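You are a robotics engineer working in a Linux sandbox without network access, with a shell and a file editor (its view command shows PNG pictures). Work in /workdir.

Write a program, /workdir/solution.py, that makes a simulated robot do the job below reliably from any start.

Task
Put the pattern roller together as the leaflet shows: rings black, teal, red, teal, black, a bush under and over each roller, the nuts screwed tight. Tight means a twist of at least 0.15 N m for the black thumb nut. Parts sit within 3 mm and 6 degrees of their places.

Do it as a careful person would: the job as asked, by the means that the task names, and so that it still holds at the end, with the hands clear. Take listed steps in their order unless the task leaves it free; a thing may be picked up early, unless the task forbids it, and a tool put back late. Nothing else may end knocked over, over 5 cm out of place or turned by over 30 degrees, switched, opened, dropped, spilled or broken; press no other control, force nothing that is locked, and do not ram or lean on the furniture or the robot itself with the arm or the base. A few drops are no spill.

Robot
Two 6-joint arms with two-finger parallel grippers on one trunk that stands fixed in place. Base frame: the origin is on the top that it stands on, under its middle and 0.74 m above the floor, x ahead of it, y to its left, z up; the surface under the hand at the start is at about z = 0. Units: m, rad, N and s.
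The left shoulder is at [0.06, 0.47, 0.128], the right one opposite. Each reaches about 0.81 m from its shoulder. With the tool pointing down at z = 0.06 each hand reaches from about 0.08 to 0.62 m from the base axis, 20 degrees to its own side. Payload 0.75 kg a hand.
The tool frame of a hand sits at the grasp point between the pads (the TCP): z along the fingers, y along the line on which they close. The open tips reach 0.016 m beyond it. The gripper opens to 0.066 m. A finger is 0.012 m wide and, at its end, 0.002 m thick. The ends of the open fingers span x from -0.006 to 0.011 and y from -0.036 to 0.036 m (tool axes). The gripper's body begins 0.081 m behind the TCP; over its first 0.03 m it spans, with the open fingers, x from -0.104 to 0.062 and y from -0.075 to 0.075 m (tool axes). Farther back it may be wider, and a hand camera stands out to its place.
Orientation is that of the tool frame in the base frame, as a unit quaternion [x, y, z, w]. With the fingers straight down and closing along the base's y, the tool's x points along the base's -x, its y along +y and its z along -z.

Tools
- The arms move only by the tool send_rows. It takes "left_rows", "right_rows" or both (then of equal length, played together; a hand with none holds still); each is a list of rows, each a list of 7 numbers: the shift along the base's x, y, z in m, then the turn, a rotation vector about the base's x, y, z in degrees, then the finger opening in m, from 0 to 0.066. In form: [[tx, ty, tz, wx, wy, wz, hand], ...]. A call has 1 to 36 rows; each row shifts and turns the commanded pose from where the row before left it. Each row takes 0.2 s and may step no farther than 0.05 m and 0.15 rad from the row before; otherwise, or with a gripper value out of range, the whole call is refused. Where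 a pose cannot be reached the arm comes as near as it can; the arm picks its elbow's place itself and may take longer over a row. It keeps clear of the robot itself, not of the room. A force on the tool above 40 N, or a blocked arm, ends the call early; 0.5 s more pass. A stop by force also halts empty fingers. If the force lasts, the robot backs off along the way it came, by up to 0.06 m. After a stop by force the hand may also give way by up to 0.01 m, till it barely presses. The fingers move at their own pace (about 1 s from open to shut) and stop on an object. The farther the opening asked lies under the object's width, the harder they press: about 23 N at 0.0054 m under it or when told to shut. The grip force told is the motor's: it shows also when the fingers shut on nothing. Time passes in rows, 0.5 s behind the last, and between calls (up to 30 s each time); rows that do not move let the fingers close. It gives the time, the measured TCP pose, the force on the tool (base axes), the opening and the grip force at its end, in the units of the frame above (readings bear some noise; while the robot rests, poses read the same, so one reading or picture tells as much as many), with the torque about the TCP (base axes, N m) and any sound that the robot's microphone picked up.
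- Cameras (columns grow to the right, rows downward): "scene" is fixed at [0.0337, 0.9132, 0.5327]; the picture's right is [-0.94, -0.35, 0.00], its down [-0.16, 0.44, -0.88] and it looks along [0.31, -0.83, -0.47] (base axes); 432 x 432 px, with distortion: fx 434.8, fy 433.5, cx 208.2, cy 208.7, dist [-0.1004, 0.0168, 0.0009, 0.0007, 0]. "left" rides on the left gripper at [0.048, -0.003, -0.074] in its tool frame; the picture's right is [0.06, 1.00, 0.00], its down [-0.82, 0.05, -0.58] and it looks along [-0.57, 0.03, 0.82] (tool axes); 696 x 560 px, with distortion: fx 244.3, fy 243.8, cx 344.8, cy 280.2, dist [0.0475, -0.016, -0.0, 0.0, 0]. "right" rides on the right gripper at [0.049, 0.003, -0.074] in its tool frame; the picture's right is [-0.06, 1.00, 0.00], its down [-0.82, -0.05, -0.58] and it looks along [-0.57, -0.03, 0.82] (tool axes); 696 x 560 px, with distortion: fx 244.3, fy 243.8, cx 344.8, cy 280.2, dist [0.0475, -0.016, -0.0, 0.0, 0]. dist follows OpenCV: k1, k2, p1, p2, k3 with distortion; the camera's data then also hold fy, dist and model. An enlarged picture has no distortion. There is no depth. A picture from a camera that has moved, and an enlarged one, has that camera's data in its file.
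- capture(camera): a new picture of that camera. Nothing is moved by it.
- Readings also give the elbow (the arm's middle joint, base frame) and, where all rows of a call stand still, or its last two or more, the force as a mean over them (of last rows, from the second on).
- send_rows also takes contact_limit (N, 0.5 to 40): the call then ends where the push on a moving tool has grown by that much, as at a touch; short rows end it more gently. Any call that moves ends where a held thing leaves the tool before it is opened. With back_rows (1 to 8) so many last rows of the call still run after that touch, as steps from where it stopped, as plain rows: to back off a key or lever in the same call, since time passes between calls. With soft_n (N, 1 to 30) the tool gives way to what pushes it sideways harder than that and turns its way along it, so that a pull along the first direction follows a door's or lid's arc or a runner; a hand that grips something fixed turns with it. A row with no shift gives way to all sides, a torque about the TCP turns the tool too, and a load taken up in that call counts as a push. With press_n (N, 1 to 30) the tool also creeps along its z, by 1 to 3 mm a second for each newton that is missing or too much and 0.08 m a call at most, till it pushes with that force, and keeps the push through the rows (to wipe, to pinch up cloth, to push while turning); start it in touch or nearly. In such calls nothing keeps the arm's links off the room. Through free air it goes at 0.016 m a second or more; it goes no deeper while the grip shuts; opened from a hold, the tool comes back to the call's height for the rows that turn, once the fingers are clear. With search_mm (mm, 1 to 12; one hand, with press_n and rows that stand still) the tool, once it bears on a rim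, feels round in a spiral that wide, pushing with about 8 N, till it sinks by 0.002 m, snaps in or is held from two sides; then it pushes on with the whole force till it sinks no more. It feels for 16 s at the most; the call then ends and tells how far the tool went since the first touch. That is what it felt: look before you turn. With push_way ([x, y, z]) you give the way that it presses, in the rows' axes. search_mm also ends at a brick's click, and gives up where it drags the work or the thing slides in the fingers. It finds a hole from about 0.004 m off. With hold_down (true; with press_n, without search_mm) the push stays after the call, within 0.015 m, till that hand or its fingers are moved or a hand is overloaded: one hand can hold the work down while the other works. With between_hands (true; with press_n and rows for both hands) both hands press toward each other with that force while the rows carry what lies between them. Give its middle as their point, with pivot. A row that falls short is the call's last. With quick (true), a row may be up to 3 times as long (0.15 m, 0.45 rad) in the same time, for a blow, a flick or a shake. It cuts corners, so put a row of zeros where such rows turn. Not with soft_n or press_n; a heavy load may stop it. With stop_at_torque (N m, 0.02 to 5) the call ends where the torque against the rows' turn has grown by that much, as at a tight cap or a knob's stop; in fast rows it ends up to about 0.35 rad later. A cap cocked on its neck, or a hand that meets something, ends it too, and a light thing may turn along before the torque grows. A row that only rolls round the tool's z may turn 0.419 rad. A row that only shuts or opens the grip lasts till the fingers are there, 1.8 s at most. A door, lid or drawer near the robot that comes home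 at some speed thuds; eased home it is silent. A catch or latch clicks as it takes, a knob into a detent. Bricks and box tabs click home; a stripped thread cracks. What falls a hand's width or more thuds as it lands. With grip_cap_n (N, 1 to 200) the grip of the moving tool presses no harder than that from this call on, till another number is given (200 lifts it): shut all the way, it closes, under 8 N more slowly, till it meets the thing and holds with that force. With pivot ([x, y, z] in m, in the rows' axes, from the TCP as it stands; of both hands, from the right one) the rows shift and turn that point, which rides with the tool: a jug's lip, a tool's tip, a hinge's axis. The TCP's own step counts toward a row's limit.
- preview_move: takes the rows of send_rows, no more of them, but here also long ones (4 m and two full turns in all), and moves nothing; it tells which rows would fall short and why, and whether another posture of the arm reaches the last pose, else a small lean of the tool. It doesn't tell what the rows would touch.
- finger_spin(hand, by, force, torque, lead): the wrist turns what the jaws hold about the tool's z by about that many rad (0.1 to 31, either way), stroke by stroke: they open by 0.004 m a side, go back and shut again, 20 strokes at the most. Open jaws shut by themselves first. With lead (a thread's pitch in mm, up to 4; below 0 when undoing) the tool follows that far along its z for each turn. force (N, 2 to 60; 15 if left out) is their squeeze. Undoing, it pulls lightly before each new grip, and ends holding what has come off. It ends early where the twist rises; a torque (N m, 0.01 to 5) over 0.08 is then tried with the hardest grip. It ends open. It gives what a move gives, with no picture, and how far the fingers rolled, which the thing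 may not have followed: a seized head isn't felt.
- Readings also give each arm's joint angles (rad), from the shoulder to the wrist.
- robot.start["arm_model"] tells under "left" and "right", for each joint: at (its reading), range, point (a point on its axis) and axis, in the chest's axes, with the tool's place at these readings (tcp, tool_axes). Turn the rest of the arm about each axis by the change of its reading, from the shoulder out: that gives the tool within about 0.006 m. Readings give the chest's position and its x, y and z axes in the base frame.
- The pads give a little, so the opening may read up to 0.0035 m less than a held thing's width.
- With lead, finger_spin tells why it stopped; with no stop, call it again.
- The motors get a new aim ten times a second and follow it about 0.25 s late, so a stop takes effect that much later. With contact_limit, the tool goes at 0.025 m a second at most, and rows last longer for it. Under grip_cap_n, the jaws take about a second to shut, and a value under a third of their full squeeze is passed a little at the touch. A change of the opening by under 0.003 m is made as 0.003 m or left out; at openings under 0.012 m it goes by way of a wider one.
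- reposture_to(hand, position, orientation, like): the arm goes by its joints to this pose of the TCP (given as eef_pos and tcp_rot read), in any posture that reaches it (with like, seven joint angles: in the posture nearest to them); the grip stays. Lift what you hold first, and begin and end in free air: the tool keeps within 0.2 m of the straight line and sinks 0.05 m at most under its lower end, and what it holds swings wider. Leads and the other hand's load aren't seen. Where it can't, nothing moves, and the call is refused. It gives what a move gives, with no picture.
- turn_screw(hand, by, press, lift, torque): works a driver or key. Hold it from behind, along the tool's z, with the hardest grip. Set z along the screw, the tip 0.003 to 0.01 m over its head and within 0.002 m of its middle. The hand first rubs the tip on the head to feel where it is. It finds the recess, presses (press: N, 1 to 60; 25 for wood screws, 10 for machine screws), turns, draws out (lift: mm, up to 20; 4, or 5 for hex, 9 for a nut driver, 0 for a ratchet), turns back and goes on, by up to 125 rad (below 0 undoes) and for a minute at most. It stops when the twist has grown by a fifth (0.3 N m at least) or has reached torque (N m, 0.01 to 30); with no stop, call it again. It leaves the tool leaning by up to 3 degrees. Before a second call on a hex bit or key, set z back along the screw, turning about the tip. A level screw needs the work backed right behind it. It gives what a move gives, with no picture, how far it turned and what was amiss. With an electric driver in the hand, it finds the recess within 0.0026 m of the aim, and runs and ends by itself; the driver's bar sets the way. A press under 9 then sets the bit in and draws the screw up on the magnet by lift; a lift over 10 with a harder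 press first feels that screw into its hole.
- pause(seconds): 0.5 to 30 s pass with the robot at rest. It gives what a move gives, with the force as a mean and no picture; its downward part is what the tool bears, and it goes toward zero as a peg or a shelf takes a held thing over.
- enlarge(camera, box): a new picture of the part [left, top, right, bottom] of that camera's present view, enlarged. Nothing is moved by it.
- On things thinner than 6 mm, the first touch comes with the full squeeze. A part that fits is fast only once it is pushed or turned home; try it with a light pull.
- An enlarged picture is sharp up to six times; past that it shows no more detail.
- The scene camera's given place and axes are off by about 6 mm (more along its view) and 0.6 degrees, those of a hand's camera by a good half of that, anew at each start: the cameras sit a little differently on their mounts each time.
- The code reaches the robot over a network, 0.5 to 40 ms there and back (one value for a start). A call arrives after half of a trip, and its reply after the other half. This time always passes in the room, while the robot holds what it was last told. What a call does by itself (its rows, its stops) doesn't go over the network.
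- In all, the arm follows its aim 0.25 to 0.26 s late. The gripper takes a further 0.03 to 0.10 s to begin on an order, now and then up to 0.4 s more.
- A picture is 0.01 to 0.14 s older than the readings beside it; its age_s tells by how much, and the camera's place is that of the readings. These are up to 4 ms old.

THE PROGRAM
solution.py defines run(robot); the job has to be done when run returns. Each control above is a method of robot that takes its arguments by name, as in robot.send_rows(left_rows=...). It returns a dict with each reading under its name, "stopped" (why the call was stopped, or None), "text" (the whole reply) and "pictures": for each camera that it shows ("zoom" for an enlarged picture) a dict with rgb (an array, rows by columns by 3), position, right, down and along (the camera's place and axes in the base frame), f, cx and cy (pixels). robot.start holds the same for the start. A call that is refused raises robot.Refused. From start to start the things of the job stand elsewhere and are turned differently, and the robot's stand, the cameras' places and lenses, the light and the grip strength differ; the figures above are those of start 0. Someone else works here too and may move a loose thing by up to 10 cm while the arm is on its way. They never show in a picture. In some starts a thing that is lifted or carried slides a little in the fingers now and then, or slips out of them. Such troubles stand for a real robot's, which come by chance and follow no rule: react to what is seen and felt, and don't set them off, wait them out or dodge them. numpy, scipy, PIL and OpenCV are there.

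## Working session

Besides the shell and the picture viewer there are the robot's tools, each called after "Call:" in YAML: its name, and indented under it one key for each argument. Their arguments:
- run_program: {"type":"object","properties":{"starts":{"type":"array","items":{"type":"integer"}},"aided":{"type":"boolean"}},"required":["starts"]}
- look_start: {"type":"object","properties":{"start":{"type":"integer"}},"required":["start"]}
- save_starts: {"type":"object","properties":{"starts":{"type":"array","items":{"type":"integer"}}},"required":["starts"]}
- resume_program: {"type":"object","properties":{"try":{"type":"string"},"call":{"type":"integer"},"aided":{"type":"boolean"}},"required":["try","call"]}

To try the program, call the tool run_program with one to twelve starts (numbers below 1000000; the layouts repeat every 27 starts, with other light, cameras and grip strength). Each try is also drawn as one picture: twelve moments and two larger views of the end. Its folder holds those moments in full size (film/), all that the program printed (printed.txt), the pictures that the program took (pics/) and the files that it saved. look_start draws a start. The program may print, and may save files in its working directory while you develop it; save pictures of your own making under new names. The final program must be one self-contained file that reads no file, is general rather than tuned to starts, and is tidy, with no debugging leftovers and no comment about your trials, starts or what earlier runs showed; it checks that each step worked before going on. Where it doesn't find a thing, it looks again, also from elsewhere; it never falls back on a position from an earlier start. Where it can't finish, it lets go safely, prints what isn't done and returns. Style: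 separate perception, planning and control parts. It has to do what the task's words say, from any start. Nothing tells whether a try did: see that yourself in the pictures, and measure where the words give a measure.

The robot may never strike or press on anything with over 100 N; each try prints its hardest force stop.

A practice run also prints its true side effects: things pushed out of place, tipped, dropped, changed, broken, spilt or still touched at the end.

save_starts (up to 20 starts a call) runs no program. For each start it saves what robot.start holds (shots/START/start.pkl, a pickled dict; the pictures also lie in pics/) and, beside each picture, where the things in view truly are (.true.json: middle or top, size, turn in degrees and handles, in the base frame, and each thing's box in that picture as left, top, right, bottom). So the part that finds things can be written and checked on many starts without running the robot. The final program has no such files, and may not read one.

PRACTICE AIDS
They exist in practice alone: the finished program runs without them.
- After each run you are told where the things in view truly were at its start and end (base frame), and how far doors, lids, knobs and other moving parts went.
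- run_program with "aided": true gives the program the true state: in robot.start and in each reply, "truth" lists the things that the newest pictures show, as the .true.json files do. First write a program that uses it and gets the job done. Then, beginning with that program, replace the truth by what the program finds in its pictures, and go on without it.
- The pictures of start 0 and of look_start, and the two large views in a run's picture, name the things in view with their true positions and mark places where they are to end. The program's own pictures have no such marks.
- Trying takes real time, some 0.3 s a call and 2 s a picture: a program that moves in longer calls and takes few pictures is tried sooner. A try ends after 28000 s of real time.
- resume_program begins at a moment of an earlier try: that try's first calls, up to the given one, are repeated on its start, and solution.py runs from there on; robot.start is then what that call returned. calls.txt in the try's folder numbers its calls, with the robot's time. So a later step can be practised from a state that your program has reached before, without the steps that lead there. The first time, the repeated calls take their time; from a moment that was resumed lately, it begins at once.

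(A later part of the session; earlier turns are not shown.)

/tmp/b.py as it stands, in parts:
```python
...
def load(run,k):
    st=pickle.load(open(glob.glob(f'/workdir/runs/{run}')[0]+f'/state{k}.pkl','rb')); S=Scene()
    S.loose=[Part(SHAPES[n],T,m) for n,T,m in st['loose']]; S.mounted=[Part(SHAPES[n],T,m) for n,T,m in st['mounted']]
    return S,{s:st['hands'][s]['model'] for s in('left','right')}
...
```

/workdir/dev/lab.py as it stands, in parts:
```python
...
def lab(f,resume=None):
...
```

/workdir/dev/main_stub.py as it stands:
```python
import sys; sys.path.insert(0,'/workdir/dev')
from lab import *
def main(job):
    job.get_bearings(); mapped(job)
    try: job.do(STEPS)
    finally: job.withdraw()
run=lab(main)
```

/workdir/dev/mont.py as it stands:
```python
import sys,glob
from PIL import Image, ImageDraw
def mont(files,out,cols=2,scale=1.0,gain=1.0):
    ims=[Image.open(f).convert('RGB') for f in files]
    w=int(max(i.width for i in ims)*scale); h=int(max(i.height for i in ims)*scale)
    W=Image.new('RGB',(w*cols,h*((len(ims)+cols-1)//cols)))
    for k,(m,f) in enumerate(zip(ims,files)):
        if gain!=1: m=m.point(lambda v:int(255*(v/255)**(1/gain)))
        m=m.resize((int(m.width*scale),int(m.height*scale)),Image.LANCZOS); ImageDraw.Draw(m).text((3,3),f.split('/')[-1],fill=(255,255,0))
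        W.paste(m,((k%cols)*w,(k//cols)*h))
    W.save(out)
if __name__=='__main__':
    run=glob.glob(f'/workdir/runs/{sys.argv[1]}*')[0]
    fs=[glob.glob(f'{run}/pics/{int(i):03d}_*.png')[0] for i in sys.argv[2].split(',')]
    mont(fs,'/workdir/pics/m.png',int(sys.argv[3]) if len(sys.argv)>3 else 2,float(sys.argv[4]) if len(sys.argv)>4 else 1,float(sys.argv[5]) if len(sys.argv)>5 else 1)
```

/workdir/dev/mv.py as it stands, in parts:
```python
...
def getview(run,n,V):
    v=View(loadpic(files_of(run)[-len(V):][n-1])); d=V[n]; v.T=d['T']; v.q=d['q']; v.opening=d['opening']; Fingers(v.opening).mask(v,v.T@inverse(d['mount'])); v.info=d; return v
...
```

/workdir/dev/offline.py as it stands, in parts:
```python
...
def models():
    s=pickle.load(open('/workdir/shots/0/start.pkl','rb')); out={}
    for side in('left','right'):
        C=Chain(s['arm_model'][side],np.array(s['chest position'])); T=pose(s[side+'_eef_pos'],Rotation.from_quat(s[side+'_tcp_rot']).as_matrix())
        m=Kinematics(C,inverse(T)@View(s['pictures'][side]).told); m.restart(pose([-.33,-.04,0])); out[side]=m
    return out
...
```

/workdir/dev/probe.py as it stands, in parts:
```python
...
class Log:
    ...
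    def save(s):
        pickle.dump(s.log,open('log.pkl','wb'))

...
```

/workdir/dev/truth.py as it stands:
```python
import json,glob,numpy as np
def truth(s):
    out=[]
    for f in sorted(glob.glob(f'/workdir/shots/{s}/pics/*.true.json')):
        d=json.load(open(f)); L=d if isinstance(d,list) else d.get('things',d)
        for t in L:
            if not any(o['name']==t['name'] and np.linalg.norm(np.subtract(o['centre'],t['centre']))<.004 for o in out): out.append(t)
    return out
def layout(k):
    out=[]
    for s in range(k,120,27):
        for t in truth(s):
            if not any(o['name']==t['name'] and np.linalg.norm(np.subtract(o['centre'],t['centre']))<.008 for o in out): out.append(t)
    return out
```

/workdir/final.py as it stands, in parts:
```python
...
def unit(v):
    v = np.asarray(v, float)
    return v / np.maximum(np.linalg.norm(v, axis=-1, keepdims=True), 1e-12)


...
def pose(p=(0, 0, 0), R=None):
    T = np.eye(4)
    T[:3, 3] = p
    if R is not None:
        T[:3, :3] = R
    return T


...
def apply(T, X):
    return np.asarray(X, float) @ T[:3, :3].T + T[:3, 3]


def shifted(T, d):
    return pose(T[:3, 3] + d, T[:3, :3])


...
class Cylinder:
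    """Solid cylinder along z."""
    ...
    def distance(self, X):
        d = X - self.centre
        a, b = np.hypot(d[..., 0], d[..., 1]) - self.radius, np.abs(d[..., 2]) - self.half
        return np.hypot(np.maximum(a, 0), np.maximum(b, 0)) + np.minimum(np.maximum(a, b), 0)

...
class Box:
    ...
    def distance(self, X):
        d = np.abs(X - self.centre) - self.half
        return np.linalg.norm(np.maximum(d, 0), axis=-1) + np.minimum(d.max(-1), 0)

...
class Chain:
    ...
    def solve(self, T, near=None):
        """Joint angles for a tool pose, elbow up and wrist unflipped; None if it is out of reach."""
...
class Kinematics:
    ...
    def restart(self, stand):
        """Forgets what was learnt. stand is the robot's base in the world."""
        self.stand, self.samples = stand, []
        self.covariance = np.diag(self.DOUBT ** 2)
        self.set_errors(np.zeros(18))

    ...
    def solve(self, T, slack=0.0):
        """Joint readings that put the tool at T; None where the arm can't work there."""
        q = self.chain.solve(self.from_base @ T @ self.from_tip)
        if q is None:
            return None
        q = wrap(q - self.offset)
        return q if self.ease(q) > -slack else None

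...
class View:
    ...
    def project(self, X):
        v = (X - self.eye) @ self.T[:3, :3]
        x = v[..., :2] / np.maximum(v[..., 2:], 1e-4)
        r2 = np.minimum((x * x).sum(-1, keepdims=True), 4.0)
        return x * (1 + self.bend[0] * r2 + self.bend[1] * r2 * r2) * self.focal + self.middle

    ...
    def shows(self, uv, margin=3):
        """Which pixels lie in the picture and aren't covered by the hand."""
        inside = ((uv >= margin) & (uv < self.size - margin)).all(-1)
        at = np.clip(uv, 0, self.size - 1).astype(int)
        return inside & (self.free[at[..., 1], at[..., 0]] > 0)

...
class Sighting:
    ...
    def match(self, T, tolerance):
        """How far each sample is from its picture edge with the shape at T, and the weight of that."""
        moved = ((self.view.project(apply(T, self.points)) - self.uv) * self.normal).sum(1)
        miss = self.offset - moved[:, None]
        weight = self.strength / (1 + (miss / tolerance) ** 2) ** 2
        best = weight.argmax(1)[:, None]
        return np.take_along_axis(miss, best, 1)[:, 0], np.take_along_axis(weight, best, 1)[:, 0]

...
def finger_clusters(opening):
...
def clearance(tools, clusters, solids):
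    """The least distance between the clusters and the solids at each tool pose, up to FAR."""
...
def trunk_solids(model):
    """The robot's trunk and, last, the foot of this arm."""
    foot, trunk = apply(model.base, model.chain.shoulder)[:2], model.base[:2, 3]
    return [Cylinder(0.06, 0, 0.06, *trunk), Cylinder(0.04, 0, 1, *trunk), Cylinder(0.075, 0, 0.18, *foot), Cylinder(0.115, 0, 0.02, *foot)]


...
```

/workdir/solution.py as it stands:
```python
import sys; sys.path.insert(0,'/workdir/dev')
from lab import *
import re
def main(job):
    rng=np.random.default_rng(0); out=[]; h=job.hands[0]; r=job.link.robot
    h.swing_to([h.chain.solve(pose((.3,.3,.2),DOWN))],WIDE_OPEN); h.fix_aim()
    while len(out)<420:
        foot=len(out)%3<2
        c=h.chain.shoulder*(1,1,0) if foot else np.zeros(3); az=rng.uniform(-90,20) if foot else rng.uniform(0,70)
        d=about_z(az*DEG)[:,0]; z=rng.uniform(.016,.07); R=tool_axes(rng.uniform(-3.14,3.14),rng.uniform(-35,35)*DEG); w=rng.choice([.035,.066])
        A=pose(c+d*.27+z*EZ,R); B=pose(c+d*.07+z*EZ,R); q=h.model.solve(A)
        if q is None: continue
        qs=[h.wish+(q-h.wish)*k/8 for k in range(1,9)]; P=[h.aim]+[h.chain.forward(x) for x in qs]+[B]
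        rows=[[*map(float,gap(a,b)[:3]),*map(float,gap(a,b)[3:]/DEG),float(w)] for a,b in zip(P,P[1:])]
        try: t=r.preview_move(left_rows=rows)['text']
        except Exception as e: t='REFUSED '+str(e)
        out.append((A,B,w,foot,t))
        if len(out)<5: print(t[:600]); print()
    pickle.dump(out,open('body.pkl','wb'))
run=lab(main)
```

Call:
run_program:
  starts: [2]

```text
start 2: the program ran to its end; ended at 13 s after 422 calls; force stops 0; side effects: none; picture: runs/030_start2/film.png
truly, at the start (base frame, m): white bush middle [0.448, -0.064, 0.019], turned -67.0 degrees; white bush middle [0.436, 0.283, 0.019], turned 14.0 degrees; white bush middle [0.488, 0.43, 0.019], turned -170.0 degrees; white bush middle [0.438, 0.326, 0.019], turned -4.0 degrees; foam feed roller middle [0.469, -0.128, 0.062], turned -15.0 degrees; black stripe ring middle [0.283, 0.448, 0.018], turned -113.0 degrees; teal dot ring middle [0.227, 0.186, 0.023], turned 163.0 degrees; red leaf ring middle [0.341, 0.338, 0.032], turned -113.0 degrees; teal dot ring middle [0.176, 0.328, 0.019], turned -152.0 degrees; black stripe ring middle [0.38, 0.177, 0.021], turned 161.0 degrees; roller handle middle [0.265, -0.277, 0.07], turned -90.0 degrees; blue side plate middle [0.455, 0.04, 0.029], turned -90.0 degrees; black thumb nut middle [0.452, -0.396, 0.024], turned 47.0 degrees; black thumb nut middle [0.318, -0.176, 0.024], turned 2.0 degrees; black thumb nut middle [0.209, -0.29, 0.024], turned -119.0 degrees; roller cage middle [0.33, 0.04, 0.094], turned -90.0 degrees
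truly, at the end (base frame, m): white bush middle [0.448, -0.064, 0.019], turned -67.0 degrees; white bush middle [0.436, 0.283, 0.019], turned 14.0 degrees; white bush middle [0.488, 0.43, 0.019], turned -170.0 degrees; white bush middle [0.438, 0.326, 0.019], turned -4.0 degrees; foam feed roller middle [0.469, -0.128, 0.062], turned -15.0 degrees; black stripe ring middle [0.283, 0.448, 0.018], turned -113.0 degrees; teal dot ring middle [0.227, 0.186, 0.023], turned 163.0 degrees; red leaf ring middle [0.341, 0.338, 0.032], turned -113.0 degrees; teal dot ring middle [0.176, 0.328, 0.019], turned -152.0 degrees; black stripe ring middle [0.38, 0.177, 0.021], turned 161.0 degrees; roller handle middle [0.265, -0.277, 0.07], turned -90.0 degrees; blue side plate middle [0.455, 0.04, 0.029], turned -90.0 degrees; black thumb nut middle [0.452, -0.396, 0.024], turned 47.0 degrees; black thumb nut middle [0.318, -0.176, 0.024], turned 2.0 degrees; black thumb nut middle [0.209, -0.29, 0.024], turned -119.0 degrees; roller cage middle [0.33, 0.04, 0.094], turned -90.0 degrees
```

```bash
cd /workdir && cp dev/main_stub.py solution.py; head -20 runs/030_start2/out.txt | cut -c1-600; python - <<'EOF'
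import pickle,re,collections
D=pickle.load(open('/workdir/runs/030_start2/body.pkl','rb'))
c=collections.Counter(re.sub(r'[\d\.]+','#',d[4])[:260] for d in D)
for k,v in c.most_common(8): print(v,k)
EOF
```

```text
left hand would fall short: row 9 (row 9: the arm would meet the robot's body; short by 0.159 m and 0.0 rad; no clear posture reaches the last pose from here)

left hand would fall short: row 9 (row 9: the arm would meet the robot's body; short by 0.105 m and 0.0 rad; no clear posture reaches the last pose from here)

left hand would fall short: row 9 (row 9: the arm would meet the robot's body; short by 0.022 m and 0.0 rad; no clear posture reaches the last pose from here; it does with the tool turned by [-0.471, -0.017, 0.227] rad about the base axes)

left hand would fall short: row 9 (row 9: the arm would meet the robot's body; short by 0.101 m and 0.0 rad; no clear posture reaches the last pose from here)

   4 p0 end cpu 1
347 left hand would fall short: row # (row #: the arm would meet the robot's body; short by # m and # rad; no clear posture reaches the last pose from here)
28 every row is in reach
11 left hand would fall short: row # (row #: the arm would meet the robot's body; short by # m and # rad; no clear posture reaches the last pose from here; it does with the tool turned by [-#, #, #] rad about the base axes)
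9 left hand would fall short: row # (row #: the arm would meet the robot's body; short by # m and # rad; no clear posture reaches the last pose from here; it does with the tool turned by [#, #, #] rad about the base axes)
8 left hand would fall short: row # (row #: the arm would meet the robot's body; short by # m and # rad; no clear posture reaches the last pose from here; it does with the tool turned by [-#, #, -#] rad about the base axes)
6 left hand would fall short: row # (row #: the arm would meet the robot's body; short by # m and # rad; no clear posture reaches the last pose from here; it does with the tool turned by [-#, -#, #] rad about the base axes)
4 left hand would fall short: row # (row #: joint # at its end (# is at the shoulder); short by # m and # rad; no clear posture reaches the last pose from here)
3 left hand would fall short: row # (row #: the arm would meet the robot's body; short by # m and # rad; no clear posture reaches the last pose from here; it does with the tool turned by [#, #, -#] rad about the base axes)
```

```bash
cd /workdir && cat > dev/body.py <<'EOF'
import sys; sys.path.insert(0,'/workdir/dev')
from offline import *
import re
D=pickle.load(open('/workdir/runs/030_start2/body.pkl','rb')); m=models()['left']; m.restart(pose())
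rows=[]
for A,B,w,foot,t in D:
    g=re.match(r"left hand would fall short: row 9 \(row 9: the arm would meet the robot's body; short by ([\d\.]+) m",t)
    if not g: continue
    s=float(g.group(1)); T=shifted(B,unit(A[:3,3]-B[:3,3])*s)
    if s>.198: continue
    q=m.solve(T,3)
    if q is None: continue
    rows.append((T,w,foot,q))
if __name__=='__main__':
  import lab; lab.FAR=.2
  for foot in (1,0):
    X=[]
    for T,w,f,q in rows:
        if f!=foot: continue
        cl=[*finger_clusters(round(w,3)),*GRIPPER_BODY]; c=m.chain.shoulder*(1,1,0)*foot
        best=None; P=np.vstack([np.c_[apply(T,k.centres),np.full(len(k.centres),k.radius),np.full(len(k.centres),i)] for i,k in enumerate(cl)])
        r=np.hypot(*(P[:,:2]-c[:2]).T)-P[:,3]
        X.append([r[(P[:,2]>lo)&(P[:,2]<=hi)].min(initial=1) for lo,hi in zip(np.arange(0,.26,.02),np.arange(.02,.28,.02))]+[clearance([T],cl,trunk_solids(m))[0],q[2],math.degrees(math.atan2(T[1,3]-c[1],T[0,3]-c[0]))])
    X=np.array(X); print('foot' if foot else 'trunk',len(X))
    print('min r by level',X[:,:13].min(0)*1e3); print('5%',np.percentile(X[:,:13],5,axis=0)*1e3); print('my clearance',np.percentile(X[:,13],[0,5,25,50,75,90,95,100])*1e3)
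    for x in X[np.argsort(-X[:,13])[:10]]: print((x[:14]*1e3).astype(int),x[14:])
EOF
python dev/body.py
```

```text
foot 280
min r by level [104.2 107.7 103.   93.9  52.9  46.7  27.5  25.8  22.7  21.2  34.7  28.8  18.6]
5% [120.3 114.6 110.6 101.2  84.4  64.1  48.2  46.5  51.2  53.8  66.4  70.   88.4]
my clearance [-47.5 -29.4  -0.9   9.3  16.1  22.4  25.8  32.3]
[1000 1000  114  116  122  127  129  107  113  149  166 1000  182   32] [  2.5 -86.8]
[1000  141  134  127  118  117  107  110  111  113  114  118 1000   31] [  2.5 -27.5]
[1000 1000  132  125  119  112  111  106  115  112  107  113  120   31] [  2.5 -62.7]
[ 148  141  133  124  123  111  118  123  124  126  130 1000 1000   31] [ 2.5 10.6]
[1000 1000  116  111  119  127  131  115  105  118  167  186 1000   30] [  2.5 -86.4]
[1000 1000  118  119  121  122  123  114  118  222  164 1000  179   29] [  2.5 -46.5]
[1000 1000  123  118  112  103  104  103  111 1000  161  173 1000   28] [  2.5 -34.4]
[1000  147  138  129  120  116  102  108  192  157  167 1000 1000   27] [  2.5 -42.9]
[ 154  145  135  124  118  102  103  129  129  129  148 1000 1000   27] [  2.6 -31. ]
[1000 1000  126  125  123  119  120  126  126  104   94  106  119   26] [  2.4 -10.9]
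trunk 106
min r by level [ 54.6  53.   21.9  18.6  10.4   1.3  -4.6  -6.3  -4.   -4.1 -15.5 -14.6 -12.9]
5% [63.2 55.3 44.1 28.7 17.7 10.2  4.4 -0.7 -0.1  1.3  1.9  8.7 24.7]
my clearance [-55.5 -44.2 -31.5 -25.3 -13.5  -7.4  -6.2   1.8]
[1000   68   62   53   47   48   41   47   70   78 1000   85 1000    1] [ 2.1 58.8]
[1000   72   64   57   48   46   37   40   74 1000   82   91 1000   -2] [ 1.8 51.2]
[1000   60   56   64   72   74   63   54   67  116  134 1000 1000   -3] [ 2.1 61.4]
[1000 1000   53   48   43   38   40   46   46   43   43   43   45   -4] [ 1.9 65.5]
[1000   56   54   52   50   52   52   60  144   89 1000  100 1000   -5] [ 1.8 50.3]
[1000   55   53   53   51   53   51   55   73   82 1000   92 1000   -6] [1.3 7.5]
[  59   55   51   45   44   45   48   76   85 1000   93 1000 1000   -6] [ 1.3 10.5]
[1000 1000   51   47   45   43   47   54   46   37   38   42   45   -6] [ 1.5 31.7]
[1000 1000   53   57   64   67   64   44   56 1000  104  121 1000   -6] [1.7 5.6]
[  81   74   65   54   48   33   37   62   62   61   62   61 1000   -6] [ 1.7 60.9]
```

```bash
cd /workdir && cat > /tmp/c.py <<'EOF'
import sys; sys.path.insert(0,'/workdir/dev')
from body import *
from scipy.optimize import minimize
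c=m.chain.shoulder*(1,1,0); Ps=[]
for T,w,f,q in rows:
    if f:
        cl=[*finger_clusters(round(w,3)),*GRIPPER_BODY]; Ps.append(np.vstack([np.c_[apply(T,k.centres)-c,np.full(len(k.centres),k.radius)] for k in cl]))
P=np.array([p[:min(map(len,Ps))] for p in Ps]) if len(set(map(len,Ps)))==1 else None
def cl(sol): return np.min([ (s.distance(P[...,:3])-P[...,3]).min(1) for s in sol],axis=0)*1e3
def cost(d): return np.mean(np.where(d>0,d*8,np.minimum(-d,25)))
for name,mk,x0 in (('cyl',lambda x:[Cylinder(x[0],0,x[1],x[2],x[3]),Cylinder(.075,0,.18)],[.11,.08,0,0]),('box',lambda x:[Box((-.1,-x[1],0),(x[0],x[1],x[2])),Cylinder(.075,0,.18)],[.11,.11,.06]),
    ('box+cyl',lambda x:[Box((-.1,-x[1],0),(x[0],x[1],x[2])),Cylinder(x[3],0,x[4])],[.11,.11,.04,.09,.15]),('2cyl',lambda x:[Cylinder(x[0],0,x[1]),Cylinder(x[2],0,x[3])],[.13,.04,.1,.15])):
    r=minimize(lambda x:cost(cl(mk(x))),x0,method='Nelder-Mead',options=dict(maxfev=250)); print(name,r.x*1e3,'%.1f'%r.fun,np.percentile(cl(mk(r.x)),[5,25,50,75,90,95,100]))
EOF
python /tmp/c.py
```

```text
cyl [122.8  87.6  -0.    3.6] 11.2 [-29.4 -13.2  -8.8  -4.   -0.9   1.3   6.5]
box [118.3 111.4  82. ] 13.4 [-31.8 -18.5 -10.4  -5.1  -0.7   1.1   9.5]
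box+cyl [128.3 113.1  43.9 119.9  86.7] 10.7 [-19.6 -12.5  -8.4  -3.7  -0.1   1.9  11.1]
2cyl [127.5  54.2  97.8 129.6] 11.5 [-28.4 -13.6  -7.7  -3.7  -0.4   2.5   8.7]
```

```bash
cd /workdir && cat dev/sv.py; python - <<'EOF'
import sys; sys.path.insert(0,'/workdir/dev')
from mv import *
run='/workdir/runs/029_start139'; V,F=pickle.load(open(run+'/views.pkl','rb'))
B=np.array([[0.341,0.181,0.019],[0.358,0.405,0.019],[0.451,0.327,0.019],[0.418,0.266,0.019]])-(.33,.04,-.001)
ims=[]
for n in list(range(1,12))+[21,22,23,24]:
    v=getview(run,n,V); row=[]
    if V[n]['side']!='left' or n<3: continue
    for b in B:
        u=v.project(b).astype(int)
        c=cv2.getRectSubPix(v.rgb,(56,56),(float(u[0]),float(u[1]))) if v.shows(u[None].astype(float))[0] else np.zeros((56,56,3),np.uint8)
        row.append(cv2.resize(c,None,fx=2,fy=2,interpolation=cv2.INTER_CUBIC))
    ims.append(np.vstack(row))
Image.fromarray(np.hstack(ims)).save('/workdir/pics/m.png')
EOF
```

```text
"sv.py RUN.. : replays the survey offline and compares it with the truth"
import sys; sys.path.insert(0,'/workdir/dev')
from mv import *
from offline import NM
from truth import layout
class H: pass
def true_parts(start):
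    k=start%27; off=np.array([.344,.026,0]) if k==8 else np.array([.33,.04,0])
    return [(NM[t['name']],np.array(t['centre'])-off,t['tilt']) for t in layout(k) if t['name'] in NM]
def middle(p): return apply(p.T,(0,-.061,0)) if p.shape is HANDLE else p.place
def views_of(run,upto=None):
    V,F=pickle.load(open(run+'/views.pkl','rb')); st=pickle.load(open(sorted(glob.glob(run+'/state0.pkl')+glob.glob(run+'/state_end.pkl'))[0],'rb'))
    last=max(int(l.split()[1][1:]) for l in open(run+'/out.txt') if 'mapped' in l or '== white bush end' in l and int(l.split()[0])<160)
    cache=run+'/reg.pkl'; R=pickle.load(open(cache,'rb')) if os.path.exists(cache) else {}
    hs={}
    for s in('left','right'): hs[s]=H(); hs[s].model=st['hands'][s]['model']; hs[s].side=s
    park=lambda h:h.model.chain.solve(pose((0.25,math.copysign(0.44,h.model.chain.shoulder[1]),0.28),DOWN))
    out=[]
    for n in upto or range(1,last+1):
        v=View(loadpic(files_of(run)[-len(V):][n-1])); d=V[n]; v.hand=hs[d['side']]; v.q=d['q']; v.opening=d['opening']; v.n=n; v.T=v.hand.model.camera(v.q); Fingers(v.opening).mask(v,v.hand.model.tool(v.q))
        if n not in R: m=v.hand.model; v.hand.model=copy.deepcopy(m); R[n]=v.T if register(v) else None; R[n]=v.T if R[n] is not None else None; v.hand.model=m
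        if R[n] is None: continue
        v.T=R[n]; o=hs['left' if d['side']=='right' else 'right']; v.screens=arm_solids(o.model,park(o))+trunk_solids(v.hand.model); out.append(v)
    pickle.dump(R,open(cache,'wb')); return out
def judge(parts,start):
    s=''; used=set(); bad=[]
    for sh,c,tl in true_parts(start):
        if sh.reversible: tl=min(tl,180-tl)
        c2=[p for p in parts if p.shape is sh and id(p) not in used and norm(middle(p)-c)<.03]
        if not c2: s+=' MISS %s%s t%.0f;'%(sh.name.split()[0],(c*1e3).round(),tl); continue
        p=min(c2,key=lambda p:norm(middle(p)-c)); used.add(id(p)); e=norm(middle(p)-c); t=tilt_of(sh,p.T)/DEG
        if e>(.008 if sh is HANDLE else .0055) or abs(t-tl)>14 or p.merit<.55: s+=' off %s%s %.0fmm t%.0f/%.0f m%.2f;'%(sh.name.split()[0],(c*1e3).round(),e*1e3,t,tl,p.merit)
    for p in parts:
        if id(p) not in used: s+=' PH %s%s m%.2f;'%(p.shape.name.split()[0],(p.place*1e3).round(),p.merit); bad.append(p)
    return s.replace('. ',' ').replace('.]',']').replace('  ',' '),bad
def one(run):
    start=int(run.split('start')[-1]); views=views_of(run); S=Scene(); t=time.process_time()
    S.lacking=lambda *a:1
    for sh in KIT: S.discover(sh,views)
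    s,bad=judge(S.loose,start); crops=[]
    for p in bad:
        v=min((v for v in views if v.shows(v.project(p.place),12)),key=lambda v:norm(v.eye-p.place)); u=v.project(p.place); r=max(30,.9*np.ptp(p.shape.corners,axis=0).max()/v.pixel_size(p.place))
        im=Image.fromarray(draw(v,p.shape,p.T)).crop((u[0]-r,u[1]-r,u[0]+r,u[1]+r)).resize((150,150)); crops.append(im)
    return '%d(%d) %.0fs%s'%(start,start%27,time.process_time()-t,s),crops
if __name__=='__main__':
    from multiprocessing import Pool
    runs=[d for r in sys.argv[1:] for d in sorted(glob.glob(f'/workdir/runs/{r}*'))]; C=[]
    for s,c in Pool(2).imap(one,runs): print(s,flush=True); C+=c
    if C:
        M=Image.new('RGB',(150*8,150*((len(C)+7)//8)))
        for i,c in enumerate(C): M.paste(c,(150*(i%8),150*(i//8)))
        M.save('/workdir/pics/ph.png')
```

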